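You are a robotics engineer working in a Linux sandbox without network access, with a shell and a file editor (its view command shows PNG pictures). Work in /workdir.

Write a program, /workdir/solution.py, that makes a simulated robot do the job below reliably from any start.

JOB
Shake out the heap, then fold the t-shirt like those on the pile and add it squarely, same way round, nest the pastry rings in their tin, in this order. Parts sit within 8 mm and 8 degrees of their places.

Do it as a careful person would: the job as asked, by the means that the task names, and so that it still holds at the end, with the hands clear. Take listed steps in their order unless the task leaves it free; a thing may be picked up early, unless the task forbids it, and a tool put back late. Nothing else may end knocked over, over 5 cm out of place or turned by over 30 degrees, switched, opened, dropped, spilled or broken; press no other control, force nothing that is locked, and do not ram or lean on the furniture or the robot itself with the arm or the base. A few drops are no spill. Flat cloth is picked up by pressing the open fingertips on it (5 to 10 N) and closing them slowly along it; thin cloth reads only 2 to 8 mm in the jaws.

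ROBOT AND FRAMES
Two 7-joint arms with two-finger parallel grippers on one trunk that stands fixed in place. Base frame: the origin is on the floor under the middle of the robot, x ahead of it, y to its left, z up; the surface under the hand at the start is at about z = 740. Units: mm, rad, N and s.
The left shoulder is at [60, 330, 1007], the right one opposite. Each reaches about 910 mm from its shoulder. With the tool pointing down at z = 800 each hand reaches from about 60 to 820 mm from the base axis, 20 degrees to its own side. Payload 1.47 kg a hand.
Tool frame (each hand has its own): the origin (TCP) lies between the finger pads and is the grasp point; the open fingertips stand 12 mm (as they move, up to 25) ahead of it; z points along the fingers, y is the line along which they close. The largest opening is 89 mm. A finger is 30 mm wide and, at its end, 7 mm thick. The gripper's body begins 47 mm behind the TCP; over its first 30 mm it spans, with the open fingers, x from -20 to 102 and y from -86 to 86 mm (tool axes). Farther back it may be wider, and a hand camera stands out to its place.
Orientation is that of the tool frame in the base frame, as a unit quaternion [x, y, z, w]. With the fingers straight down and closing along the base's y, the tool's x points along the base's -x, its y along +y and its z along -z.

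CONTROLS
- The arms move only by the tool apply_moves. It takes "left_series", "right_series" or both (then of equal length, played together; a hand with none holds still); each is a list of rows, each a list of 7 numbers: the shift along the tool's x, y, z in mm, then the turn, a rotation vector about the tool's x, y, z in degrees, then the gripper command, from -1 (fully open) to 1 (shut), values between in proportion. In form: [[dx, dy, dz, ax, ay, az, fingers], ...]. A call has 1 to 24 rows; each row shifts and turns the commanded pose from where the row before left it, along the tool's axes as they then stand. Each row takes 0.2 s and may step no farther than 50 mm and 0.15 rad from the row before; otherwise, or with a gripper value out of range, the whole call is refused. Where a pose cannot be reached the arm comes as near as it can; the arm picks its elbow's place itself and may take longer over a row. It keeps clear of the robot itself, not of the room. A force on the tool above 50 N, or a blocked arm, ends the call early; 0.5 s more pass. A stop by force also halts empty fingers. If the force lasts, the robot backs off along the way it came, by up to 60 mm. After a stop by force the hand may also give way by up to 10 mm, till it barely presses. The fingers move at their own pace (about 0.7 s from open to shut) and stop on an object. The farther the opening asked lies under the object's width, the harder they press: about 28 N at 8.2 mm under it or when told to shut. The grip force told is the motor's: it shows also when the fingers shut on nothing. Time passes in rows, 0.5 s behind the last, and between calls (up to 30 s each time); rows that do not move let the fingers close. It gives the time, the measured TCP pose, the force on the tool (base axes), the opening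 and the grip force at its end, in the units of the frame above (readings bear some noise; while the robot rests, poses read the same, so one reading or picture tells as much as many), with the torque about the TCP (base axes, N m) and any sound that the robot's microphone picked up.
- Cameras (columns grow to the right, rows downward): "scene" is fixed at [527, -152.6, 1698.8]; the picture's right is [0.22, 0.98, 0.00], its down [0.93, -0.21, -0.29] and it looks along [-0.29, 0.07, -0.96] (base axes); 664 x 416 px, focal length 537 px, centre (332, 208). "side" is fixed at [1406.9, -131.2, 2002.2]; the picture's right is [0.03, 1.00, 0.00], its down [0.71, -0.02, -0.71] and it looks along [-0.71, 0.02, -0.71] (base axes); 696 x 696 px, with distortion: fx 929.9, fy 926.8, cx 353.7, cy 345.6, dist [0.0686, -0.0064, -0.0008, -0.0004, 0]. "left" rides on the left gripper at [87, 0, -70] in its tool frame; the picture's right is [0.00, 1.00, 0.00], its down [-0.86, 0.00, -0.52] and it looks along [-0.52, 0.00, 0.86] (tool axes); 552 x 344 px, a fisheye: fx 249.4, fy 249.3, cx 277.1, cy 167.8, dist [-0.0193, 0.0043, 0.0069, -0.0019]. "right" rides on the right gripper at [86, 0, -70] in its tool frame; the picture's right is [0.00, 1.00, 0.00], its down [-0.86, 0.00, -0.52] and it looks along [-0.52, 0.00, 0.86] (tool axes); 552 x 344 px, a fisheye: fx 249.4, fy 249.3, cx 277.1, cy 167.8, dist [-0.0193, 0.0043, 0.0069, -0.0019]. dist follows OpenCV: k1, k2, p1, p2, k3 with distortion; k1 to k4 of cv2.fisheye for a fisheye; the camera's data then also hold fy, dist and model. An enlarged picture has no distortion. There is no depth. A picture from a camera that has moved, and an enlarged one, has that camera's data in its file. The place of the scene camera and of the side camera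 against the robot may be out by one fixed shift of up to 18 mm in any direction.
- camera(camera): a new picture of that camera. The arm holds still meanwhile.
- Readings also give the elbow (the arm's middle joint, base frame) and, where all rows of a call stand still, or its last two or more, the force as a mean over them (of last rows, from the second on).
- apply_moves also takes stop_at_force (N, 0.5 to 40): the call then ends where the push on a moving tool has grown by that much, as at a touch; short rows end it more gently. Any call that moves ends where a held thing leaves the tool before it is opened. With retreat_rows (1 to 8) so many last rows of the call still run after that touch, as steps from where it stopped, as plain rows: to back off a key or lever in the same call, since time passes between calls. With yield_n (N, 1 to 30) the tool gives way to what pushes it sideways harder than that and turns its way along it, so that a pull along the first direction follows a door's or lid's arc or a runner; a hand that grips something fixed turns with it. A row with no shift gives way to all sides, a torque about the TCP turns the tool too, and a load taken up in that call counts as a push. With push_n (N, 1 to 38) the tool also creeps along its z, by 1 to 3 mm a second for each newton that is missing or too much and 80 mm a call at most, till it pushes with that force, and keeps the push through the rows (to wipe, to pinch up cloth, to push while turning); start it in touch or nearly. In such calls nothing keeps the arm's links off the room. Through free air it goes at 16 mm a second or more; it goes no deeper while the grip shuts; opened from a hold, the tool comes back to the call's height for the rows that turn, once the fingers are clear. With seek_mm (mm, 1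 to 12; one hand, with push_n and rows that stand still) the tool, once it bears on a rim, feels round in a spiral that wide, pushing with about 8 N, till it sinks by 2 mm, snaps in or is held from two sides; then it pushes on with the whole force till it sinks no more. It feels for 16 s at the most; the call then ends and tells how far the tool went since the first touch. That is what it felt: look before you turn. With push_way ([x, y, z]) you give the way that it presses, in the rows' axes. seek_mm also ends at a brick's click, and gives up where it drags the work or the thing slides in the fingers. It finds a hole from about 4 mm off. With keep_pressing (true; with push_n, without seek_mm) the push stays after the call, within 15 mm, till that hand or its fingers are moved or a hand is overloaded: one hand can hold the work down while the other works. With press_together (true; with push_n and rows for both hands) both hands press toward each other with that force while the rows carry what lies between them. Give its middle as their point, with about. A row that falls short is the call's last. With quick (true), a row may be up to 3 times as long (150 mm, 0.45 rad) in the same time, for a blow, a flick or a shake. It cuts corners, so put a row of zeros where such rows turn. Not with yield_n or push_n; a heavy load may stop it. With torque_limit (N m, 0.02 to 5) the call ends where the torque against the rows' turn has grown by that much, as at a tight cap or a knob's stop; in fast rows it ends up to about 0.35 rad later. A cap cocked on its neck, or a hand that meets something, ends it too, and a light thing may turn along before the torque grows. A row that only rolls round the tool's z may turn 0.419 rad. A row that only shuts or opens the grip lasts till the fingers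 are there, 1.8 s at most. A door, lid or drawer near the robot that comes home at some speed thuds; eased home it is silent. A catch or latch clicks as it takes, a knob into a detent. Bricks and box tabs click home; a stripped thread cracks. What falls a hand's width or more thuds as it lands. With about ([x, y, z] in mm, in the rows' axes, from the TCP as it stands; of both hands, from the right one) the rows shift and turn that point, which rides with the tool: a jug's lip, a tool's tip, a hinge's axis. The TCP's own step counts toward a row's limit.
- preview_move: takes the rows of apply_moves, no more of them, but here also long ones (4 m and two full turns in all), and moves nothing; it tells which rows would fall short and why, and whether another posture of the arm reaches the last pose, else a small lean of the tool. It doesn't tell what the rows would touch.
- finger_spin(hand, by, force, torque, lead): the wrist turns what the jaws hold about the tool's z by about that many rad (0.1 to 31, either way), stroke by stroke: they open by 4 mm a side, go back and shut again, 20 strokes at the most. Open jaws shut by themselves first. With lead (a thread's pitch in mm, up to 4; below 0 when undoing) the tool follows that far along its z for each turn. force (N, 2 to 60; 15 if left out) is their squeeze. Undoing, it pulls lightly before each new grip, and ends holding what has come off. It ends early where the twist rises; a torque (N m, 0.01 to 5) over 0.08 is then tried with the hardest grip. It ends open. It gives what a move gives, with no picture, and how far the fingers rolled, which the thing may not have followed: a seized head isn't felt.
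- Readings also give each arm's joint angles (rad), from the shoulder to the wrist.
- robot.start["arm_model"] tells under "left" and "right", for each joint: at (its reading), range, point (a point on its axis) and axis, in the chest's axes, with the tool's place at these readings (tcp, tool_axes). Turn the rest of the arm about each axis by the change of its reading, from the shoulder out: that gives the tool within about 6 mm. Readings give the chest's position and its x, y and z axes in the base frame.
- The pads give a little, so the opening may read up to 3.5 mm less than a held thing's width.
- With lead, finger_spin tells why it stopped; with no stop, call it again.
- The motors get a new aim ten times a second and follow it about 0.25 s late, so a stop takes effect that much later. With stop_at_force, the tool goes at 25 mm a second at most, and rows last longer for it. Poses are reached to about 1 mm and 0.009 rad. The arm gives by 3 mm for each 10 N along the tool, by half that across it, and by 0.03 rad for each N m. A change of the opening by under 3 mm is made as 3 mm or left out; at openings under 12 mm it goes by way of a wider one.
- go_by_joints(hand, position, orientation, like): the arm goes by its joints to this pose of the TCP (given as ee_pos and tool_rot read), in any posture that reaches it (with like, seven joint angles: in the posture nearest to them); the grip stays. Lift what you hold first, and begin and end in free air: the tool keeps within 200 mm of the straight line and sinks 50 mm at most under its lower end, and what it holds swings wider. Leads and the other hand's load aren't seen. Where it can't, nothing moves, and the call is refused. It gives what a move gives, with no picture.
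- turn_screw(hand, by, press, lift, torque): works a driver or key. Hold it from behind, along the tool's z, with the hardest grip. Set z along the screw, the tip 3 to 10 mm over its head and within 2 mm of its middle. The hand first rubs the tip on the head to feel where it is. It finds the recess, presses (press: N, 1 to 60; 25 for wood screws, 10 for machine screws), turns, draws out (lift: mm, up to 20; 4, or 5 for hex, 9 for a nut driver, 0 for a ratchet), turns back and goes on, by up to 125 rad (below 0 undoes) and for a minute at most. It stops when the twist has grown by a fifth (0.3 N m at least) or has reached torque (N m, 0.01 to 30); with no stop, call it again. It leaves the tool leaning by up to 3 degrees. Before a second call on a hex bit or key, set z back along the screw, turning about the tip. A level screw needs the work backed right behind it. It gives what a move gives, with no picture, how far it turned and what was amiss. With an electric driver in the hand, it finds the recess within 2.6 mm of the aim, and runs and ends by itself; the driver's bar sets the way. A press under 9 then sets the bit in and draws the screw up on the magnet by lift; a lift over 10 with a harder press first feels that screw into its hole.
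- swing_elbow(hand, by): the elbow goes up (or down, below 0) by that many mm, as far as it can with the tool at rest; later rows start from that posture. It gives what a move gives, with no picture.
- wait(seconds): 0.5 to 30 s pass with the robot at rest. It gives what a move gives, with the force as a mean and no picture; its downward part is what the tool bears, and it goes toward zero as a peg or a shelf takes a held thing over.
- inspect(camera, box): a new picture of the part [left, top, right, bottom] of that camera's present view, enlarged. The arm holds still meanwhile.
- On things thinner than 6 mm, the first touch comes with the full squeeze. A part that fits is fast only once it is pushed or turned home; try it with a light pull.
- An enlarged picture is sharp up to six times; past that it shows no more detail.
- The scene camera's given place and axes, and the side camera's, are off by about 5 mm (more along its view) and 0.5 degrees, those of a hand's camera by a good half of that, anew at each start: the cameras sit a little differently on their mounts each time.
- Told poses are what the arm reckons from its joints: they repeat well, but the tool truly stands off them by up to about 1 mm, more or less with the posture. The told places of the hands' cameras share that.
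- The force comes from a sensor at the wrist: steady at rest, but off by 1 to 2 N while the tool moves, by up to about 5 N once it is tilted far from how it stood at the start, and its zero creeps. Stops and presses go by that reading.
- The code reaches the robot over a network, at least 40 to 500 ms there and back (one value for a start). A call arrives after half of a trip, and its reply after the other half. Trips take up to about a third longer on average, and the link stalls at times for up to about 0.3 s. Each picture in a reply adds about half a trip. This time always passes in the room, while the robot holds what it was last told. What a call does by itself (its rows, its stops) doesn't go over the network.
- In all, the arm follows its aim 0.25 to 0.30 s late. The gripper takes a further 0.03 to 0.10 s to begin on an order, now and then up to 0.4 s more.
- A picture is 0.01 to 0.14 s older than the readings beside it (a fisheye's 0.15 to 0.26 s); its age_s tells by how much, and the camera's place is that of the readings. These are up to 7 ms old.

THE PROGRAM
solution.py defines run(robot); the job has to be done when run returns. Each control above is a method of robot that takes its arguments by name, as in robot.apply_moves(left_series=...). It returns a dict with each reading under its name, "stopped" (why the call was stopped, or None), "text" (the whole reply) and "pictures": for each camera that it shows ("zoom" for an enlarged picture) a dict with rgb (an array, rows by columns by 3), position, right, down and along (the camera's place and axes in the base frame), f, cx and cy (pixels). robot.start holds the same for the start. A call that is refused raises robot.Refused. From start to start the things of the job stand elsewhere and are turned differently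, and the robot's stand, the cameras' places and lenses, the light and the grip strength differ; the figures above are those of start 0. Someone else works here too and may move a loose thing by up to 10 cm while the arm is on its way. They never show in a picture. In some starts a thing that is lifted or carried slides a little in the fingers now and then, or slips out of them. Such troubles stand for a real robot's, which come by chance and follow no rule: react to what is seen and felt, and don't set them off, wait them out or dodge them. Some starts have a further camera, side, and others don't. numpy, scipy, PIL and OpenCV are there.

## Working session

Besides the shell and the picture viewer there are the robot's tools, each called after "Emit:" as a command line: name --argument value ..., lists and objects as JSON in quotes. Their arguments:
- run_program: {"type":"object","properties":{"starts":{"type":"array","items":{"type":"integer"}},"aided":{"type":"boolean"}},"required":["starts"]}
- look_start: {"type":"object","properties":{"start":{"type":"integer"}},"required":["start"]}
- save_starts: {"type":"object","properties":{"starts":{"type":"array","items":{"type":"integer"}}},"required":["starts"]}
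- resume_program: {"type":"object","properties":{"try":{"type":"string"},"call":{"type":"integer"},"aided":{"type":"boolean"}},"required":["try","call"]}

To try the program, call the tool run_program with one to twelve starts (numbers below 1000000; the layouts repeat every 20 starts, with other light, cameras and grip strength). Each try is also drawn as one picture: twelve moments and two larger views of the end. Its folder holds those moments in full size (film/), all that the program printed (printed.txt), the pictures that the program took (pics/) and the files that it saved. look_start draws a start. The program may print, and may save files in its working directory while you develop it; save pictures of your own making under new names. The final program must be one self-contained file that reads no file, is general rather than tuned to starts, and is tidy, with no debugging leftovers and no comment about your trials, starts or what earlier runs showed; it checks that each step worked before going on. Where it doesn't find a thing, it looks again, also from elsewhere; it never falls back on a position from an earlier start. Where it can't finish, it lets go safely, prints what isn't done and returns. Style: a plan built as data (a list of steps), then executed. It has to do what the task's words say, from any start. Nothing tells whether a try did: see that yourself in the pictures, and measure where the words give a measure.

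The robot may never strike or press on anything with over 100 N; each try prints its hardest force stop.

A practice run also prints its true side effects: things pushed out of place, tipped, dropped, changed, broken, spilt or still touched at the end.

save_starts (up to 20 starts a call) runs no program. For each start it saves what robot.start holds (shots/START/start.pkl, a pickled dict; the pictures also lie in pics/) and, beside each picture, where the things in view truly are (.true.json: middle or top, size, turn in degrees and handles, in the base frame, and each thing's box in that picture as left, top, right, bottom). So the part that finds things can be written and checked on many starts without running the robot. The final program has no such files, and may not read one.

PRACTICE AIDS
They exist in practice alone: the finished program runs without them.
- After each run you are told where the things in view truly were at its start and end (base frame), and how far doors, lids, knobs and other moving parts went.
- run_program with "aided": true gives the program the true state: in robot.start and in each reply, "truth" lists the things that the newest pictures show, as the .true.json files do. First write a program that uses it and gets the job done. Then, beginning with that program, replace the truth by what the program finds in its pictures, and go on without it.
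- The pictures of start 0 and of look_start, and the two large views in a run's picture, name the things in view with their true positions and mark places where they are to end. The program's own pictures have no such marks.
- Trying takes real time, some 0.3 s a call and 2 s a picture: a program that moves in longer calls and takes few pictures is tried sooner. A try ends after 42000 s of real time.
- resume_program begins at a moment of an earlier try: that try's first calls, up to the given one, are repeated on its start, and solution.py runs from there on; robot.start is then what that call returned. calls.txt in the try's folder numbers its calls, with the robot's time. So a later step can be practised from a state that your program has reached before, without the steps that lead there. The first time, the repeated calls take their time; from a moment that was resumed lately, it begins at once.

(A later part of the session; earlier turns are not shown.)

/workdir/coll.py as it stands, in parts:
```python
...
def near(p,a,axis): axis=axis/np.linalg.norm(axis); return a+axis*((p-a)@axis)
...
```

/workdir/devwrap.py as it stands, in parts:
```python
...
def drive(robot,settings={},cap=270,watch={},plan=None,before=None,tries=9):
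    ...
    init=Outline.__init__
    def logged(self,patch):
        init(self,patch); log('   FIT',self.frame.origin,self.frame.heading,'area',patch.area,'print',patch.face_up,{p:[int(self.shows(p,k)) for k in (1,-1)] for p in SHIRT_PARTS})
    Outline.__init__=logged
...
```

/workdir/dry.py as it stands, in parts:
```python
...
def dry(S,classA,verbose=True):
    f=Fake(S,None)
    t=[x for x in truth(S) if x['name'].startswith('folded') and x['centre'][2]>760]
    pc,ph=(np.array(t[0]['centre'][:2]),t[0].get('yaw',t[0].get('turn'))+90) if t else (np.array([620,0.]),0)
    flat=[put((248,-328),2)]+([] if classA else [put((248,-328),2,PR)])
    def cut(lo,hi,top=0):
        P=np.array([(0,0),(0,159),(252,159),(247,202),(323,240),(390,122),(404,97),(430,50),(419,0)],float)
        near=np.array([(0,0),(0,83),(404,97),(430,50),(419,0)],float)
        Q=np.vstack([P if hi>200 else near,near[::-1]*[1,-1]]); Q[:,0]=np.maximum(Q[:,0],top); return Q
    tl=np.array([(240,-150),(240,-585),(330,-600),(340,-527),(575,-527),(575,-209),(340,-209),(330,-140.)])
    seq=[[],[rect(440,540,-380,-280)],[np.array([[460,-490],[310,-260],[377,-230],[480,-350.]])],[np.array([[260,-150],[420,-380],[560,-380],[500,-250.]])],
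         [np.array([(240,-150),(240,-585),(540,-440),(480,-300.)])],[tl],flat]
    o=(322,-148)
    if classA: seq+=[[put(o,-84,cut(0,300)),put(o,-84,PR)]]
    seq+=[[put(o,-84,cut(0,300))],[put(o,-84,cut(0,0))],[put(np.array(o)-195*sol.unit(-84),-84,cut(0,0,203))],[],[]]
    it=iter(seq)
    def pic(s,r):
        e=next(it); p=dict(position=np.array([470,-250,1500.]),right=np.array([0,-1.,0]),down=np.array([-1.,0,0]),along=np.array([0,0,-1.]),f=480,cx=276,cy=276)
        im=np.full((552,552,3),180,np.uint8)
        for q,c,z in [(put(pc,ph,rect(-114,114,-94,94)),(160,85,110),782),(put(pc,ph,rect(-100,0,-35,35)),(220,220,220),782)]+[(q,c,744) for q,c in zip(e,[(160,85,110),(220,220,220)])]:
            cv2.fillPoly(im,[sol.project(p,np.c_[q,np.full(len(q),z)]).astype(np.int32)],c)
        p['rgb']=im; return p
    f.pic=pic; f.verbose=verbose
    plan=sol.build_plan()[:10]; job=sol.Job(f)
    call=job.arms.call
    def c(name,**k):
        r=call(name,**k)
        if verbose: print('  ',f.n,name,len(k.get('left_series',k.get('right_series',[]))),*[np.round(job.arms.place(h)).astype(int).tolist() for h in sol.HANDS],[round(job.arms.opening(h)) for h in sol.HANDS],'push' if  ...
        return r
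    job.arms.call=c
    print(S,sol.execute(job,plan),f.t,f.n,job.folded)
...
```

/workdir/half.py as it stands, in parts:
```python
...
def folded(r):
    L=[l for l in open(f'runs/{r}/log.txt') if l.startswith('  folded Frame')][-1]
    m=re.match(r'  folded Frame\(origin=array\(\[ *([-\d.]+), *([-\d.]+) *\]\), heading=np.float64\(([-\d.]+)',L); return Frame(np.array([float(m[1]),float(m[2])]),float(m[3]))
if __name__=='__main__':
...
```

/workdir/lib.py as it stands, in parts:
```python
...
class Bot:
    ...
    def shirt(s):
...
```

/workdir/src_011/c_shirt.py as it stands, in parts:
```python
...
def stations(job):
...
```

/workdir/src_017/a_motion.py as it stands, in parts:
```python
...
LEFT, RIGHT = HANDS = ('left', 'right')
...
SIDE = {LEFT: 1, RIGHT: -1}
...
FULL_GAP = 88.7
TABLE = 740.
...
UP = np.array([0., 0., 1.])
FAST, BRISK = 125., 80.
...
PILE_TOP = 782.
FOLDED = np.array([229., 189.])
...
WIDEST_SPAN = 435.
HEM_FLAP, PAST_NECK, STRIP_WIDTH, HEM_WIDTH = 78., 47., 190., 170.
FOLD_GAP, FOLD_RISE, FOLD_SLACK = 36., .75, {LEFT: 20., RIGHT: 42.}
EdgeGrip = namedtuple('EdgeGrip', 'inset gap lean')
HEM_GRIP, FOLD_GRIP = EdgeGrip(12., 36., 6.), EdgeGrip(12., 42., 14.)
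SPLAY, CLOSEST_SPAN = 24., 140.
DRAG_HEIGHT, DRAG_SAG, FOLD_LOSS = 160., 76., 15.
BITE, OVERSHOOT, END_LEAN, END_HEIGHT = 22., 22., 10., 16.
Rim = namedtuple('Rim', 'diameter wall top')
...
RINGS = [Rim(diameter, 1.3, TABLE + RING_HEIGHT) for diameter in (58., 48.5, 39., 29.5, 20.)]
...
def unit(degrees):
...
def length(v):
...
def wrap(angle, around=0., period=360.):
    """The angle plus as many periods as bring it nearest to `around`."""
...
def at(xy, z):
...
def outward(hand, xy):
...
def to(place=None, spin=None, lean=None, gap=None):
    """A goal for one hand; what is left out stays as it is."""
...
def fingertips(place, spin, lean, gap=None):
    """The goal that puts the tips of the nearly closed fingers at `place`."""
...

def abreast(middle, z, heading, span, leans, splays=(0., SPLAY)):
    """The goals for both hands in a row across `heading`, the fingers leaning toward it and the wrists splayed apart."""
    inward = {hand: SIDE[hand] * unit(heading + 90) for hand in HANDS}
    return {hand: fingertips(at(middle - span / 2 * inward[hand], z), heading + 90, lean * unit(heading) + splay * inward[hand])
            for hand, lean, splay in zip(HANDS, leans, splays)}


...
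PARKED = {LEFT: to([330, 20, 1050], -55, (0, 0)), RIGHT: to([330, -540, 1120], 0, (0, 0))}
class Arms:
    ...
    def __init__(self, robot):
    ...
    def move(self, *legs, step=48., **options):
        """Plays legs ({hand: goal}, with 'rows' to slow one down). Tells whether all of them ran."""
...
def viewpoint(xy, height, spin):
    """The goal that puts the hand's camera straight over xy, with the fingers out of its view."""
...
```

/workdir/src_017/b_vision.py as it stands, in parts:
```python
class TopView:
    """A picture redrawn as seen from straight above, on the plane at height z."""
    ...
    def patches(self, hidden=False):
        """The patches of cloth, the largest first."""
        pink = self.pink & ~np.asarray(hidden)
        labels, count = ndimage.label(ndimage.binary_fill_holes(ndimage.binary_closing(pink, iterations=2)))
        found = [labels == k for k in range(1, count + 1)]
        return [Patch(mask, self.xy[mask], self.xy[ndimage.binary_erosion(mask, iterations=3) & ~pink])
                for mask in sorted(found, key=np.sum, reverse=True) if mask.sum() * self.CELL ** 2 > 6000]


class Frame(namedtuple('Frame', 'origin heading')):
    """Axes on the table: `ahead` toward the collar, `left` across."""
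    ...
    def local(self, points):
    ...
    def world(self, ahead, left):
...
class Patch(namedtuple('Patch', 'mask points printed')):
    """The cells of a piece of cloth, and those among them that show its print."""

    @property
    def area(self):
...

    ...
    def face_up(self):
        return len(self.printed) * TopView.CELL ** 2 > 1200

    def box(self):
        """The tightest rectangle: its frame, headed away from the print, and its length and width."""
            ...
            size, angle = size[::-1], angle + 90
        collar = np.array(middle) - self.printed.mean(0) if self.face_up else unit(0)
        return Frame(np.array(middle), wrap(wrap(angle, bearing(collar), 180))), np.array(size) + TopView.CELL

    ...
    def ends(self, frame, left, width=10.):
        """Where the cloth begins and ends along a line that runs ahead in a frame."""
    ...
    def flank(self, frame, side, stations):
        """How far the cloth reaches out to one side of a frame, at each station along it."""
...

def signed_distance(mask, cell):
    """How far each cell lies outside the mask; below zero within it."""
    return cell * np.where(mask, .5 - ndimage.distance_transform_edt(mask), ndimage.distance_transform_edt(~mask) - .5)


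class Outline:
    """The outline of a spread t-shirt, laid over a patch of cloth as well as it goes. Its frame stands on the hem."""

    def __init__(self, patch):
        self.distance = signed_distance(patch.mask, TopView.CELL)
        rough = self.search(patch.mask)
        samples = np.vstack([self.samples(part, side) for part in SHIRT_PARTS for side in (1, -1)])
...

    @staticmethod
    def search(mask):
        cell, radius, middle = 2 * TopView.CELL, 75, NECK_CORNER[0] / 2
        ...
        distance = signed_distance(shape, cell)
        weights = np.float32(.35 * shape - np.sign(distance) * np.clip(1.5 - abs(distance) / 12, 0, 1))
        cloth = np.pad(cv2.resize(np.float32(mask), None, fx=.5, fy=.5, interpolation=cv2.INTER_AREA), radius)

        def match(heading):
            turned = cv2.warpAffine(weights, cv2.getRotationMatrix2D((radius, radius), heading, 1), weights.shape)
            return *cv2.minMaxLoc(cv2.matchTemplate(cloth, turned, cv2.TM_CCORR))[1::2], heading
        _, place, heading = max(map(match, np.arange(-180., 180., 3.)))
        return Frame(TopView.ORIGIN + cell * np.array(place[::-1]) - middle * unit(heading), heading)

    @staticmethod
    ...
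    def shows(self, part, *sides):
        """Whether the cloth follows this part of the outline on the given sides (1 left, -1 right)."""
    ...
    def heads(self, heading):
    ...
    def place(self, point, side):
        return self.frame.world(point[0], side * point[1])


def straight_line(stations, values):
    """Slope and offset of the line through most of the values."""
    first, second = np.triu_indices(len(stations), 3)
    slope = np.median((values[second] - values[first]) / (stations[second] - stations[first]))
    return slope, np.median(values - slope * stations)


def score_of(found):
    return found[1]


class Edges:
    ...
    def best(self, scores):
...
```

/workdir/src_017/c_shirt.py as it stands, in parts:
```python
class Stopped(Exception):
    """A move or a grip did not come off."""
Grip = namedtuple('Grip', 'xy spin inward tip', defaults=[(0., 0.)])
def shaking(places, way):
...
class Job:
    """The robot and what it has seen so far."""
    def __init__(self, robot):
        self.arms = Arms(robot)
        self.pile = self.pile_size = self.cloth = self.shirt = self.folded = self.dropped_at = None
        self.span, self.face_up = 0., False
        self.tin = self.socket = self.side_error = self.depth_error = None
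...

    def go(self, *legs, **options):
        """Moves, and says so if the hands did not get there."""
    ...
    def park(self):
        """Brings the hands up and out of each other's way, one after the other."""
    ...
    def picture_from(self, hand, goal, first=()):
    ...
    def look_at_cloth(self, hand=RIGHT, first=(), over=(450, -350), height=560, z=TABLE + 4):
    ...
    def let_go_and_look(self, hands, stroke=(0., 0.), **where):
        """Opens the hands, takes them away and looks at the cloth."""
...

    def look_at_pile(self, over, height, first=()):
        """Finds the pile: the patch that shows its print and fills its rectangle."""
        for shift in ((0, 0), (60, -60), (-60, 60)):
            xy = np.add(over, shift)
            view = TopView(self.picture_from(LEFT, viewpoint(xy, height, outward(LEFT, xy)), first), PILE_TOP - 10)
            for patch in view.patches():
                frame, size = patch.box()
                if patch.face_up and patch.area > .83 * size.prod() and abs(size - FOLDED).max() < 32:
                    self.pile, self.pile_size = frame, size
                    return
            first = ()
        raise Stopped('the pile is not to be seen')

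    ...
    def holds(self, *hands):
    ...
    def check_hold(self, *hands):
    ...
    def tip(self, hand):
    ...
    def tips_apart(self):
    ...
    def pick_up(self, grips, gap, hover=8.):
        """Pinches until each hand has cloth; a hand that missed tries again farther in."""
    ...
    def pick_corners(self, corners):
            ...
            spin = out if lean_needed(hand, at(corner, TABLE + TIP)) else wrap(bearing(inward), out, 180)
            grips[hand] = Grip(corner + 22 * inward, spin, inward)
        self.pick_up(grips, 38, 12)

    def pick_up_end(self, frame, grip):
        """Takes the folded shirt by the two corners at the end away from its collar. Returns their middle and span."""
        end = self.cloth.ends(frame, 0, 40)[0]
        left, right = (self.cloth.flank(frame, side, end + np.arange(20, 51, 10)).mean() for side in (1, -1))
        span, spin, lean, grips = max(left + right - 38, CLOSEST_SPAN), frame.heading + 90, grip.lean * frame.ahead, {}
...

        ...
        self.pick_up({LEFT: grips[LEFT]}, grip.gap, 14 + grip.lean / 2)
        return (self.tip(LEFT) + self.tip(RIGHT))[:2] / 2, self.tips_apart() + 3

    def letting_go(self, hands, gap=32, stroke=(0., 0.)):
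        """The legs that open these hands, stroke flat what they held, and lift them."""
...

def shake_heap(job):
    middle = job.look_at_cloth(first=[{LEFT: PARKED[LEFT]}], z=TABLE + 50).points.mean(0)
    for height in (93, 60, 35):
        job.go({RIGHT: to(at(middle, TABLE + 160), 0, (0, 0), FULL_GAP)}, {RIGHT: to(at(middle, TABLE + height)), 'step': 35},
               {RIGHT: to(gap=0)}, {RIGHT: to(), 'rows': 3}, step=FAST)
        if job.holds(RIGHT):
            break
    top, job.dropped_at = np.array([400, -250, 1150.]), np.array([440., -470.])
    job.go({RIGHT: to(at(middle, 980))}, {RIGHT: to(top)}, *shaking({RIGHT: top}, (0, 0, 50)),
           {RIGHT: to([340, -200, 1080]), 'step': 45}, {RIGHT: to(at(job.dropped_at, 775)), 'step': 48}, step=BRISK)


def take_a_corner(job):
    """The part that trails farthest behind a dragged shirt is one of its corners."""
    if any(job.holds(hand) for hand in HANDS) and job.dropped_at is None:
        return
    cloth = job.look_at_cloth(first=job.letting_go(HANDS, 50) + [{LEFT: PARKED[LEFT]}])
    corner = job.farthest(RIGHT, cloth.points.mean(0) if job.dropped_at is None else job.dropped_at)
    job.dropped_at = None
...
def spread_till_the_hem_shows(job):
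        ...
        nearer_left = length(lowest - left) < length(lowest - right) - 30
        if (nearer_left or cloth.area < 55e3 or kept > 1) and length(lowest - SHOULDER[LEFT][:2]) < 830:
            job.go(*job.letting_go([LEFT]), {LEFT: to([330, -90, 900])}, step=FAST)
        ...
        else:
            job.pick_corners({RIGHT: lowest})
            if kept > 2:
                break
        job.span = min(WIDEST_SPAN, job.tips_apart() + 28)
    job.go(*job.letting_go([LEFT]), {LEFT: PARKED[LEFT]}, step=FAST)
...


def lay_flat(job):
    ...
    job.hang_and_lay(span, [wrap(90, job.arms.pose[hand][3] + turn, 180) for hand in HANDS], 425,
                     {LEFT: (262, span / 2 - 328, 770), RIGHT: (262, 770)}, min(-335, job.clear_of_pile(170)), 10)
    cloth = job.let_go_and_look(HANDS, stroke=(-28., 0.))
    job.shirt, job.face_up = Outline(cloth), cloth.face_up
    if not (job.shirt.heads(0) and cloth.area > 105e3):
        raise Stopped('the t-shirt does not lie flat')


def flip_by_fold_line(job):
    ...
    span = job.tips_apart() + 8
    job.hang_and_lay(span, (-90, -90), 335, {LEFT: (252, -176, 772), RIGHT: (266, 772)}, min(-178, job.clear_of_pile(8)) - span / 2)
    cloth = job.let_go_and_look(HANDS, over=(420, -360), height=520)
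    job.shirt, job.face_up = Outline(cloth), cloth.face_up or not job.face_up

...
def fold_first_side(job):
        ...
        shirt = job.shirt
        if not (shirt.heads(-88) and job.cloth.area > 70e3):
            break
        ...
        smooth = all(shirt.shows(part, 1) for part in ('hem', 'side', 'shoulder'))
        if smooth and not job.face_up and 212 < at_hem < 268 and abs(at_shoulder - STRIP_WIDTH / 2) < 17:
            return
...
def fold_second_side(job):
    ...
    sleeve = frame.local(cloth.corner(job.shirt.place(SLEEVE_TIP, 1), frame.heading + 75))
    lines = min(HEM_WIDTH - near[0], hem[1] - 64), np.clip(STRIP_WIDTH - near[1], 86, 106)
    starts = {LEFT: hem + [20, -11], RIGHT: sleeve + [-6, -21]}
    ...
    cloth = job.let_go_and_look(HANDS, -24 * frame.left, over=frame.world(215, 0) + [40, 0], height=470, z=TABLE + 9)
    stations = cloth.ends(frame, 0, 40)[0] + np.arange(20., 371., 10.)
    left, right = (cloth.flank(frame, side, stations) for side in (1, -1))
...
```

View /tmp/a.png

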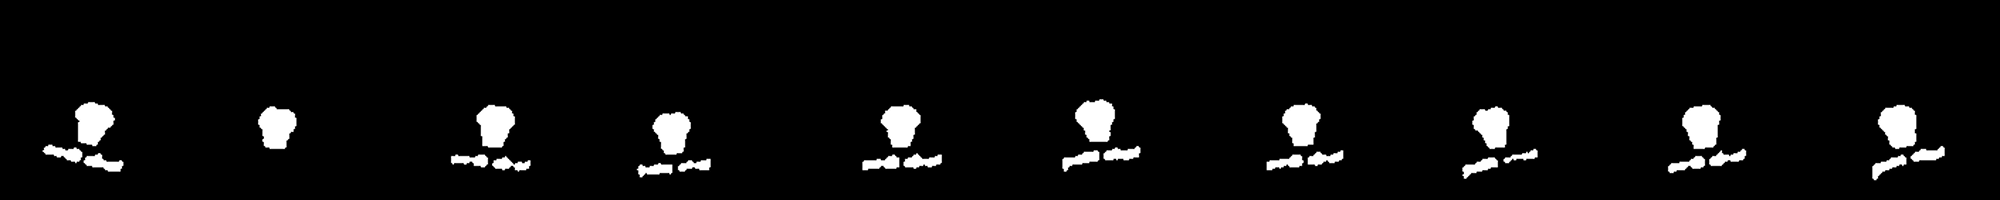

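```bash
cd /workdir; python3 - <<'E'
def edit(path,*pairs):
    s=open(path).read()
    for a,b in pairs:
        assert s.count(a)==1,(path,a,s.count(a)); s=s.replace(a,b)
    open(path,'w').write(s)
edit('src/a_motion.py',
("HEM_FLAP, PAST_NECK, STRIP_WIDTH, HEM_WIDTH = 78., 47., 190., 170.","CORNER_INSET, CORNER_GAP = 10., 30.\nHEM_FLAP, PAST_NECK, STRIP_WIDTH, HEM_WIDTH = 78., 53., 185., 170."),
("EdgeGrip(12., 42., 14.)","EdgeGrip(8., 40., 22.)"),
("DRAG_HEIGHT, DRAG_SAG, FOLD_LOSS = 160., 76., 15.","DRAG_HEIGHT, DRAG_SAG, DRAG_DRIFT, FOLD_LOSS, LEFT_LAG = 160., 76., 10., 15., 12."),
("BITE, OVERSHOOT, END_LEAN, END_HEIGHT = 22., 22., 10., 16.","BITE, OVERSHOOT, END_LEAN, END_HEIGHT, CARRY_SPLAYS, SQUARING = 29., 22., 10., 16., (14., 14.), .7"),
('''def abreast(middle, z, heading, span, leans, splays=(0., SPLAY)):
    """The goals for both hands in a row across `heading`, the fingers leaning toward it and the wrists splayed apart."""
    inward = {hand: SIDE[hand] * unit(heading + 90) for hand in HANDS}
    return {hand: fingertips(at(middle - span / 2 * inward[hand], z), heading + 90, lean * unit(heading) + splay * inward[hand])
''','''def abreast(middle, heading, span, lead, leans, splays):
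    """The goals for both hands in a row across `heading`, the fingers leaning toward it and the wrists splayed apart.

    The left hand stands off the row by the vector `lead`, the right one by as much the other way."""
    across, offset = unit(heading + 90), lead - at(unit(heading + 90), 0) * span / 2
    return {hand: fingertips(middle + SIDE[hand] * offset, heading + 90, lean * unit(heading) + SIDE[hand] * splay * across)
'''))
edit('src/b_vision.py',
("Patch(mask, self.xy[mask], self.xy[ndimage.binary_erosion(mask, iterations=3) & ~pink])","Patch(mask, self.xy[mask], ndimage.binary_erosion(mask, iterations=3) & ~pink)"),
('''"""The cells of a piece of cloth, and those among them that show its print."""''','''"""The cells of a piece of cloth, their places, and the cells that show its print."""'''),
("return len(self.printed) * TopView.CELL ** 2 > 1200","return self.printed.sum() * TopView.CELL ** 2 > 1200"),
("self.printed.mean(0) if","self.points[self.printed[self.mask]].mean(0) if"),
('''

def signed_distance(mask, cell):''','''
    def centre_line(self, frame, stations):
        """The frame that runs along the middle of a folded shirt, and the shirt's width at each station."""
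        left, right = (self.flank(frame, side, stations) for side in (1, -1))
        slope, offset = straight_line(stations, (left - right) / 2)
        return Frame(frame.world(0, offset), frame.heading + np.degrees(np.arctan(slope))), left + right

    def print_like(self, model, frame):
        """Where a frame on the model comes to lie when its print is laid over this one, and which share of it fits."""
        middle, radius = np.int32((frame.origin - TopView.ORIGIN) / TopView.CELL), 65
        template = np.pad(model.printed, radius)[tuple(slice(cell, cell + 2 * radius + 1) for cell in middle)]
        cell, score, turn = best_match(self.printed, template, np.arange(-24., 25., 1.5))
        return Frame(frame.origin + TopView.CELL * (cell - middle), frame.heading + turn), score / template.sum()


def straight_line(stations, values):
    """Slope and offset of the line through most of the values."""
    first, second = np.triu_indices(len(stations), 3)
    slope = np.median((values[second] - values[first]) / (stations[second] - stations[first]))
    return slope, np.median(values - slope * stations)


def score_of(found):
    return found[1]


def best_match(image, template, turns):
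    """The cell, score and turn at which a square template, turned about its middle, fits an image best."""
    radius = len(template) // 2
    padded = np.pad(np.float32(image), radius)

    def match(turn):
        turned = cv2.warpAffine(np.float32(template), cv2.getRotationMatrix2D((radius, radius), turn, 1), template.shape)
        _, score, _, cell = cv2.minMaxLoc(cv2.matchTemplate(padded, turned, cv2.TM_CCORR))
        return np.array(cell[::-1]), score, turn
    return max(map(match, turns), key=score_of)


def signed_distance(mask, cell):'''),
('''    def __init__(self, patch):
        self.distance = signed_distance(patch.mask, TopView.CELL)
        rough = self.search(patch.mask)''','''    def __init__(self, patch, heading=0., within=180.):
        self.distance = signed_distance(patch.mask, TopView.CELL)
        rough = self.search(patch.mask, heading + np.arange(-within, within, 3.))'''),
("def search(mask):","def search(mask, headings):"),
('''        weights = np.float32(.35 * shape - np.sign(distance) * np.clip(1.5 - abs(distance) / 12, 0, 1))
        cloth = np.pad(cv2.resize(np.float32(mask), None, fx=.5, fy=.5, interpolation=cv2.INTER_AREA), radius)

        def match(heading):
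            turned = cv2.warpAffine(weights, cv2.getRotationMatrix2D((radius, radius), heading, 1), weights.shape)
            return *cv2.minMaxLoc(cv2.matchTemplate(cloth, turned, cv2.TM_CCORR))[1::2], heading
        _, place, heading = max(map(match, np.arange(-180., 180., 3.)))
        return Frame(TopView.ORIGIN + cell * np.array(place[::-1]) - middle * unit(heading), heading)
''','''        weights = .35 * shape - np.sign(distance) * np.clip(1.5 - abs(distance) / 12, 0, 1)
        cloth = cv2.resize(np.float32(mask), None, fx=.5, fy=.5, interpolation=cv2.INTER_AREA)
        place, _, heading = best_match(cloth, weights, headings)
        return Frame(TopView.ORIGIN + cell * place - middle * unit(heading), heading)
'''),
('''        return self.frame.world(point[0], side * point[1])


def straight_line(stations, values):
    """Slope and offset of the line through most of the values."""
    first, second = np.triu_indices(len(stations), 3)
    slope = np.median((values[second] - values[first]) / (stations[second] - stations[first]))
    return slope, np.median(values - slope * stations)


def score_of(found):
    return found[1]
''','''        return self.frame.world(point[0], side * point[1])
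'''))
s=open('src/c_shirt.py').read()
edit('src/c_shirt.py',
("self.pile = self.pile_size = self.cloth","self.pile = self.pile_size = self.model = self.cloth"),
("self.span, self.face_up = 0., False","self.span, self.face_up, self.on_pile = 0., False, False"),
('''    def look_at_pile(self, over, height, first=()):''','''    def view_of_pile(self, xy, height, z, first=()):
        return TopView(self.picture_from(LEFT, viewpoint(xy, height, outward(LEFT, xy)), first), z)

    def look_at_pile(self, over, height):'''),
('''            xy = np.add(over, shift)
            view = TopView(self.picture_from(LEFT, viewpoint(xy, height, outward(LEFT, xy)), first), PILE_TOP - 10)
            for patch in view.patches():''','''            for patch in self.view_of_pile(np.add(over, shift), height, PILE_TOP - 10).patches():'''),
('''                    self.pile, self.pile_size = frame, size
                    return
            first = ()
''','''                    self.pile, self.pile_size, self.model = frame, size, patch
                    return
'''),
("grips[hand] = Grip(corner + 22 * inward, spin, inward)\n        self.pick_up(grips, 38, 12)","grips[hand] = Grip(corner + CORNER_INSET * inward, spin, inward)\n        self.pick_up(grips, CORNER_GAP, 12)"),
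('''"""Takes the folded shirt by the two corners at the end away from its collar. Returns their middle and span."""''',
 '''"""Takes the folded shirt by the two corners at the end away from its collar.

        Returns their middle, their span, and how far the left hand's corner lies ahead of the middle."""'''),
("        return (self.tip(LEFT) + self.tip(RIGHT))[:2] / 2, self.tips_apart() + 3\n",
 "        left, right = (self.tip(hand)[:2] for hand in HANDS)\n        return (left + right) / 2, (right - left) @ frame.left + 3, (left - right) @ frame.ahead / 2\n"),
('''def shake_heap(job):
    middle = job.look_at_cloth(first=[{LEFT: PARKED[LEFT]}], z=TABLE + 50).points.mean(0)
    for height in (93, 60, 35):
        job.go({RIGHT: to(at(middle, TABLE + 160), 0, (0, 0), FULL_GAP)}, {RIGHT: to(at(middle, TABLE + height)), 'step': 35},
               {RIGHT: to(gap=0)}, {RIGHT: to(), 'rows': 3}, step=FAST)
        if job.holds(RIGHT):
            break
    top, job.dropped_at = np.array([400, -250, 1150.]), np.array([440., -470.])
    job.go({RIGHT: to(at(middle, 980))}, {RIGHT: to(top)}, *shaking({RIGHT: top}, (0, 0, 50)),
''','''def shake_heap(job):
    """Grabs the shirt from above, as a heap or off the pile where it did not lie neatly, shakes it and drops it."""
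    if job.on_pile:
        middle, clear, top = job.pile.origin, 1170., np.array([420, -270, 1170.])
        job.go({LEFT: PARKED[LEFT]}, {RIGHT: to(at(middle, 950), 0, (0, 0))}, step=FAST)
        job.pick_up({RIGHT: Grip(middle, outward(RIGHT, middle), np.zeros(2))}, 60, PILE_TOP - TABLE + 24)
        job.on_pile = False
    else:
        middle = job.look_at_cloth(first=[{LEFT: PARKED[LEFT]}], z=TABLE + 50).points.mean(0)
        clear, top = 980., np.array([400, -250, 1150.])
        for height in (93, 60, 35):
            job.go({RIGHT: to(at(middle, TABLE + 160), 0, (0, 0), FULL_GAP)}, {RIGHT: to(at(middle, TABLE + height)), 'step': 35},
                   {RIGHT: to(gap=0)}, {RIGHT: to(), 'rows': 3}, step=FAST)
            if job.holds(RIGHT):
                break
    job.dropped_at = np.array([440., -470.])
    job.go({RIGHT: to(at(middle, clear))}, {RIGHT: to(top, 0)}, *shaking({RIGHT: top}, (0, 0, 50)),
'''),
("if (nearer_left or cloth.area < 55e3 or kept > 1) and","if (nearer_left or cloth.area < 55e3 or kept > 3) and"),
('''            job.pick_corners({RIGHT: lowest})
            if kept > 2:
                break
''','''            job.pick_corners({RIGHT: lowest})
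'''),
("{LEFT: (262, span / 2 - 328, 770), RIGHT: (262, 770)}","{LEFT: (280, span / 2 - 328, 770), RIGHT: (280, 770)}"),
('''Outline(cloth), cloth.face_up
    if not (job.shirt.heads(0) and cloth.area > 105e3):''','''Outline(cloth, 0., 21.), cloth.face_up
    if not (any(job.shirt.shows(part, 1, -1) for part in ('hem', 'side')) and cloth.area > 105e3):'''),
("{LEFT: (252, -176, 772), RIGHT: (266, 772)}","{LEFT: (260, -176, 772), RIGHT: (274, 772)}"),
("Outline(cloth), cloth.face_up or not job.face_up","Outline(cloth, -86., 15.), cloth.face_up or not job.face_up"),
('''        if not (shirt.heads(-88) and job.cloth.area > 70e3):''','''        if job.cloth.area < 88e3 or np.ptp(job.cloth.ends(shirt.frame, 0, 75)) < 390:'''),
("abs(at_shoulder - STRIP_WIDTH / 2) < 17","abs(at_shoulder - STRIP_WIDTH / 2) < 15"),
("np.clip(STRIP_WIDTH - near[1], 86, 106)","STRIP_WIDTH / 2"),
(s[s.index("    stations = cloth.ends(frame, 0, 40)[0] + np.arange(20., 371., 10.)"):],
'''    job.folded, widths = cloth.centre_line(frame, cloth.ends(frame, 0, 40)[0] + np.arange(20., 371., 10.))
    if not (150 < np.median(widths) < 205 and np.sort(widths)[-3] < 214):
        raise Stopped('the second fold does not lie right')


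def fold_and_collar(job):
    """How far along the folded shirt's frame its two ends lie."""
    return job.cloth.ends(job.folded, 0, 40)[0], job.cloth.ends(job.folded, 0, 75)[1]


def fold_in_half(job):
    """Draws the shirt to the left by its hem, within reach of both hands, and turns the hem over onto the chest."""
    frame, (hem, collar) = job.folded, fold_and_collar(job)
    middle, span, lead = job.pick_up_end(frame, HEM_GRIP)
    free = collar - frame.local(middle)[0] - HEM_GRIP.gap / 2
    fold, flap = hem + 8, free - FOLDED[0] - FOLD_LOSS

    def hands(ahead, left, height, lead, leans):
        return abreast(at(frame.world(fold + ahead, left), TABLE + height), frame.heading, span, lead, leans, (0., SPLAY))
    drag = [hands(ahead, left, height, at(lead * frame.ahead, 0), (lean, 6))
            for ahead, left, height, lean in ((-5, 0, 60, 15), (FOLDED[0] - free + DRAG_SAG, DRAG_DRIFT, DRAG_HEIGHT, 30))]
    arc = [hands(flap * along, DRAG_DRIFT * up, 22 + (flap - 28) * up, -(lead + LEFT_LAG * along) * at(along * frame.ahead, up),
                 (30, -.28 * angle)) for angle in range(0, 91, 15) for up, along in [unit(angle)]]
    job.go(*drag, *arc, step=36)
    job.check_hold(*HANDS)
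    cloth = job.let_go_and_look(HANDS, 24 * frame.ahead, over=frame.world(fold + 115, 0) + [30, 0], height=430, z=TABLE + 12)
    if abs(cloth.box()[1] - FOLDED).max() > 40:
        raise Stopped('the hem does not lie on the chest')
    job.folded, _ = cloth.centre_line(frame, fold_and_collar(job)[0] + np.arange(30., 181., 6.))


def add_to_pile(job):
    """Lifts the folded shirt by the corners of its fold, turns it, and lays it on the pile from the collar on."""
    job.look_at_pile(job.pile.origin, 420)
    pile, frame, size = job.pile, job.folded, np.ptp(fold_and_collar(job))
    middle, span, lead = job.pick_up_end(frame, FOLD_GRIP)
    hang, end, back = size - BITE, BITE - size / 2, wrap(pile.heading + 180, frame.heading - 90)
    lifted, far = middle + 30 * frame.ahead, pile.world(end + hang + OVERSHOOT, 0)

    def hands(xy, z, heading, leans, toward_collar=-UP):
        return abreast(at(xy, z), heading, span, SQUARING * lead * toward_collar, leans, CARRY_SPLAYS)
    carry = [hands(lifted + share ** 1.3 * (far - lifted), PILE_TOP + hang + 30, np.interp(share, (0, .75), (frame.heading, back)),
                   (np.interp(share, (0, .6, 1), (30, 0, -22)), -22 * share)) for share in np.linspace(0, 1, 9)]
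    job.go(abreast(at(lifted, TABLE + 90), frame.heading, span, at(lead * frame.ahead, 0), (25, 10), (0., SPLAY)), *carry, step=40)
    job.check_hold(*HANDS)
    job.go(hands(far, PILE_TOP + hang - 8, back, (-22, -22)),
           hands(pile.world(end, 0), PILE_TOP + END_HEIGHT, back, (-END_LEAN, -END_LEAN), at(pile.ahead, 0)), step=28)
    job.check_hold(*HANDS)
    job.on_pile = True
    job.go(*job.letting_go(HANDS, 28, -32 * pile.ahead), {RIGHT: PARKED[RIGHT]}, step=FAST)


def check_pile(job):
    """The print has to lie like that of the shirt under it, the collar in the middle, and no edge may stand out."""
    pile, view = job.pile, job.view_of_pile(job.pile.origin, 420, PILE_TOP + 10)
    for patch in view.patches():
        if patch.face_up and length(patch.points.mean(0) - pile.origin) < 60:
            chest, share = patch.print_like(job.model, pile)
            ahead, left = pile.local(chest.world(FOLDED[0] / 2 - 15, 0)) - [FOLDED[0] / 2 - 15, 0]
            overhang = (np.percentile(abs(pile.local(patch.points)), 99.7, axis=0) - FOLDED / 2).max()
            if share > .45 and abs(chest.heading - pile.heading) < 8 and abs(ahead) < 24 and abs(left) < 20 and overhang < 16:
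                return
    raise Stopped('the t-shirt does not lie squarely on the pile')
'''))
open('src/z_plan.py','w').write('''

Step = namedtuple('Step', 'name action fallback tries needed', defaults=[None, 1, True])


def build_plan():
    """Each step names the one to go back to if it does not work, how often it may be tried, and whether the rest needs it."""
    shake, again, look = 'shake out the heap', 'take a corner', 'find the tin and the rings'
    return [Step('find the pile', survey),
            Step(shake, shake_heap, shake, 3),
            Step(again, take_a_corner, again, 5),
            Step('take the far corner', take_the_far_corner, again, 5),
            Step('spread the t-shirt', spread_till_the_hem_shows, again, 5),
            Step('lay it flat', lay_flat, again, 4),
            Step('fold its first side', fold_first_side, again, 4),
            Step('fold its second side', fold_second_side, again, 4),
            Step('fold it in half', fold_in_half, again, 3),
            Step('add it to the pile', add_to_pile, again, 3),
            Step('have it lie squarely', check_pile, shake, 3, needed=False),
            Step(look, find_rings, look, 2),
            Step('gauge the camera', gauge_camera, look, 3),
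            *(Step(f'nest the {ring.diameter:.0f} mm ring', partial(nest_ring, ring), look, 8) for ring in RINGS)]


def execute(job, plan):
    """Runs the steps in turn, going back where one of them did not work. Returns what is left undone."""
    names, index, failures, undone = [step.name for step in plan], 0, Counter(), []
    while index < len(plan):
        step = plan[index]
        try:
            step.action(job)
        except (Stopped, job.arms.robot.Refused) as trouble:
            print(f'{step.name}: {trouble}')
            failures[step.name] += 1
            if failures[step.name] < step.tries:
                index = names.index(step.fallback)
                continue
            if step.needed:
                break
            undone.append(step.name)
        index += 1
    return undone + names[index:]


def clear_hands(job):
    """Lays down whatever cloth is still held and takes both hands up and away."""
    holding = [hand for hand in HANDS if job.holds(hand)]
    if holding:
        for z in (1150, 800):
            job.arms.move({hand: to([430, 110 * SIDE[hand] - 330, z], lean=(0, 0)) for hand in holding})
        job.arms.move(*job.letting_go(holding, 50))
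    job.park()


def run(robot):
    job = Job(robot)
    undone = execute(job, build_plan())
    clear_hands(job)
    print('Not done: ' + ', '.join(undone) if undone else 'Done.')
''')
E
./build.sh; sed -i 's/def logged(self,patch):/def logged(self,patch,*a):/; s/init(self,patch);/init(self,patch,*a);/' devwrap.py; sed -i 's/P\[10:\]/P[11:]/' wrap015.py; sed -i 's/flat=\[put((248,-328),2)\]+(\[\] if classA else \[put((248,-328),2,PR)\])/flat=[put((240,-328),2)]+([] if classA else [put((240,-328),2,PR)])/; s/plan=sol.build_plan()\[:10\]/plan=sol.build_plan()[:11]/; s/o=(322,-148)/o=(322,-150)/' dry.py; python3 dry.py 3 0 | sed 's/np.float64//g'; python3 dry.py 5 1 | tail -12| sed 's/np.float64//g'
```

```text
  call 38 clear [20, 26, 33] ((20, 'wrist', 'upper'), 1)
  call 39 clear [33, 33, 33, 33, 33, 33, 33, 33, 33, 33, 33, 33, 33] ((33, 'wrist', 'upper'), 1)
  call 40 clear [18, 1, 20, 56, 101, 117, 143, 164, 164, 166, 173, 186, 195, 179, 195, 179, 186, 193, 200, 206] ((1, 'wrist', 'fore'), 2)
  call 54 clear [130, 143, 154, 91, 44] ((44, 'cam', 'wrist'), 5)
  call 55 clear [9, 20, 25] ((9, 'wrist', 'fore'), 1)
  call 56 clear [25, 25, 25, 25, 25, 25, 25, 25, 23, 25, 23, 25, 23, 25, 23] ((23, 'cam', 'links'), 9)
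  call 57 clear [25, 27, 27, 27, 27, 27, 28, 28, 29, 29, 30, 32, 34, 37, 41, 44, 48, 52, 56, 59, 62] ((25, 'cam', 'links'), 1)
  call 57 J6 [(0.13), (1.1)]
  call 58 J6 [(0.09), (1.15)]
  call 66 clear [85, 104, 124, 71, 37] ((37, 'cam', 'wrist'), 5)
  call 67 clear [22, 22, 22] ((22, 'cam', 'body'), 2)
  call 67 J6 [(0.14), (1.26)]
  call 68 clear [22, 22, 22, 22, 22, 22, 22, 22, 22, 22, 20, 22, 20, 22, 20, 22, 20, 22] ((20, 'cam', 'links'), 11)
  call 68 J6 [(0.14), (1.26)]
  call 69 clear [24, 27, 27, 29, 31, 33, 36, 34, 34, 35, 34, 33, 34, 33, 33, 34, 33, 33, 34, 33, 32, 33, 31, 31] ((24, 'cam', 'links'), 1)
  call 69 J6 [(0.14), (0.92)]
  call 70 clear [32, 31, 31, 30, 30] ((30, 'cam', 'flange'), 4)
  call 71 clear [30, 30, 30, 30, 31, 31, 31, 31, 31, 31, 31, 32] ((30, 'cam', 'flange'), 1)
  call 72 clear [32, 32, 32, 32, 32, 32, 32, 115, 199, 295, 396, 430] ((32, 'cam', 'flange'), 1)
3 [] 168.4 74 Frame(origin=array([ 323.97480872, -149.21427235]), heading=(-83.74140726131702))
  call 64 J6 [(0.13), (1.1)]
  call 65 J6 [(0.09), (1.15)]
  call 73 clear [85, 104, 124, 71, 37] ((37, 'cam', 'wrist'), 5)
  call 74 clear [22, 22, 22] ((22, 'cam', 'body'), 2)
  call 74 J6 [(0.14), (1.26)]
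  call 75 clear [22, 22, 22, 22, 22, 22, 22, 22, 22, 22, 20, 22, 20, 22, 20, 22, 20, 22] ((20, 'cam', 'links'), 11)
  call 75 J6 [(0.14), (1.26)]
  call 76 clear [24, 27, 27, 29, 31, 33, 36, 35, 35, 34, 34, 33, 34, 33, 34, 33, 33, 32, 31, 32, 31, 31, 30, 30] ((24, 'cam', 'links'), 1)
  call 76 J6 [(0.14), (0.94)]
  call 77 clear [30, 30, 30, 30, 31, 31, 31, 31, 31, 31, 31, 32] ((30, 'cam', 'flange'), 1)
  call 78 clear [32, 32, 32, 32, 32, 32, 32, 105, 197, 304, 366] ((32, 'cam', 'flange'), 1)
5 [] 183.70000000000005 80 Frame(origin=array([ 323.97480872, -149.21427235]), heading=(-83.74140726131702))
```

```bash
cd /workdir; ls; wc -l src/*.py sol.py; cat devwrap.py; cat wrap017.py; cat build.sh
```

```text
__pycache__
build.sh
coll.py
core.py
corn.py
dev.py
devlog.py
devwrap.py
dry.py
dryr.py
exp004.py
exp007.py
exp008.py
exp009.py
exp014.py
fake.py
half.py
kin.py
lib.py
lyingset.py
mont.py
packet.py
pics
pinches.py
ringtest.py
runs
rv.py
shots
sol.py
solution.py
spread.py
src
src_011
src_012
src_017
start0
viz
wrap010k.py
wrap011.py
wrap012.py
wrap013.py
wrap015.py
wrap016.py
wrap017.py
   242 src/a_motion.py
   247 src/b_vision.py
   420 src/c_shirt.py
   233 src/d_rings.py
    59 src/z_plan.py
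  1201 sol.py
  2402 total
"""development only: runs sol.py with logging, kept pictures and snapshots"""
import sys, pickle, copy, numpy as np, cv2
import sol, devlog
from devlog import log
from sol import *
class Enough(Exception): pass
class Keeper(devlog.Spy):
    def __init__(s,robot,cap):
        super().__init__(robot); s.kept=[]; s.tag=''; s.cap=cap; s.watch=()
    def store(s,tag,pic,r):
        p={k:v for k,v in pic.items() if k!='rgb'}; p['jpg']=cv2.imencode('.jpg',pic['rgb'][...,::-1],[1,93])[1].tobytes()
        s.kept.append((tag,p,copy.deepcopy(s.truth),s.n,s.t)); log('   KEEP',len(s.kept)-1,tag)
        pickle.dump(s.kept,open('keep.pkl','wb'))
    def __getattr__(s,name):
        g=super().__getattr__(name)
        def f(**k):
            if s.t>s.cap+(400 if 'ring' in s.tag or 'gauge' in s.tag else 25 if s.tag in('fold_in_half','add_to_pile') else 0): raise Enough()
            r=g(**k)
            if name=='inspect': s.store(s.tag,r['pictures']['zoom'],r)
            if name=='camera': s.store(s.tag,r['pictures'][k['camera']],r)
            if name=='apply_moves' and 'push_n' not in k and any(.7<r[h+'_opening']<20 and r[h+'_grasp_force']>5 for h in HANDS):
                for c in s.watch:
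                    if c=='side' and c not in s.start['pictures']: c='scene'
                    if c in HANDS: s.camera(camera=c)
                    elif c in s.start['pictures']:
                        p={a:np.array(b) for a,b in s.start['pictures'][c].items() if a in('position','right','down','along','f','cx','cy')}
                        mid=(np.array(r['left_ee_pos'])+r['right_ee_pos'])/2; mid[2]=(mid[2]+760)/2
                        u=project(p,mid); h_,w_=s.start['pictures'][c]['rgb'].shape[:2]; w=min(p['f']*260/length(mid-p['position']),h_/2-3)
                        u=np.clip(u,w+1,[w_-w-1,h_-w-1])
                        s.inspect(camera=c,box=[int(u[0]-w),int(u[1]-w),int(u[0]+w),int(u[1]+w)])
            return r
        return f
def drive(robot,settings={},cap=270,watch={},plan=None,before=None,tries=9):
    for k,v in settings.items(): setattr(sol,k,v)
    log('settings',settings)
    spy=Keeper(robot,cap)
    init=Outline.__init__
    def logged(self,patch,*a):
        init(self,patch,*a); log('   FIT',self.frame.origin,self.frame.heading,'area',patch.area,'print',patch.face_up,{p:[int(self.shows(p,k)) for k in (1,-1)] for p in SHIRT_PARTS})
    Outline.__init__=logged
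    job=Job(spy); plan=plan or build_plan()
    if before: before(job)
    def wrapped(step):
        def act(job):
            spy.tag=getattr(step.action,'__name__','ring'+step.name[9:11]); spy.watch=watch.get(spy.tag,()); log('STEP',spy.tag,'call',spy.n,'t',spy.t)
            try: step.action(job)
            except Stopped as e: log('  STOPPED',e); raise
            finally:
                if 'ring' in spy.tag or 'gauge' in spy.tag: log('  RINGS',job.tin,job.socket,job.side_error,job.depth_error,{k.split()[0]:[int(x) for x in v['centre']]+[v['tilt'],int(v['yaw'])]*(v['tilt']>5) for k,v in spy.truth.items() if 'ring' in k})
                else: log('  folded',job.folded,'pile',job.pile,'span',job.span)
        return act
    rim=Edges.rim
    def rim_logged(self,r,allowed=True):
        out=rim(self,r,allowed)
        if spy.tag!='gauge_camera': log('   RIM',r.diameter,out[0],round(float(out[1]),2))
        return out
    Edges.rim=rim_logged
    tin,lying=Edges.tin,Edges.lying
    tilted=Edges.tilted
    def tilted_logged(self,*a):
        out=tilted(self,*a); log('   TILTED',out[0],round(float(out[1]),2),out[2]); return out
    Edges.tilted=tilted_logged
    def tin_logged(self,*a):
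        out=tin(self,*a); log('   TIN',out[0],round(float(out[1]),2)); return out
    def lying_logged(self,*a):
        out=lying(self,*a)
        if out[1]>.3: log('   LYING',out[0],round(float(out[1]),2),out[2],a[1])
        return out
    Edges.tin,Edges.lying=tin_logged,lying_logged
    try: print('undone',len(execute(job,[s._replace(action=wrapped(s),tries=min(s.tries,tries)) for s in plan])))
    except Enough: print('cap in',spy.tag)
    return job
import sys; sys.path.insert(0,'/workdir')
import devwrap, devlog, sol, wrap015
G=sol.EdgeGrip
V={52:dict(),53:dict(FOLD_GRIP=G(10.,36.,10.),END_HEIGHT=10.),54:dict(FOLD_GRIP=G(14.,48.,15.),END_HEIGHT=22.),55:dict(FOLD_GRIP=G(8.,40.,22.)),
   56:dict(END_HEIGHT=10.),57:dict(FOLD_GRIP=G(14.,48.,15.)),58:dict(FOLD_GRIP=G(10.,36.,10.))}
def run(robot):
    n=devlog.start_number()
    if n not in V: return wrap015.run(robot)
    devwrap.drive(robot,V[n],cap=300,watch=dict(fold_in_half=('side',),add_to_pile=('left','side')))
#!/bin/bash
# joins src/*.py into sol.py (the self-contained program)
cd /workdir; cat src/[a-z]_*.py > sol.py; python3 -c "import sol"
```

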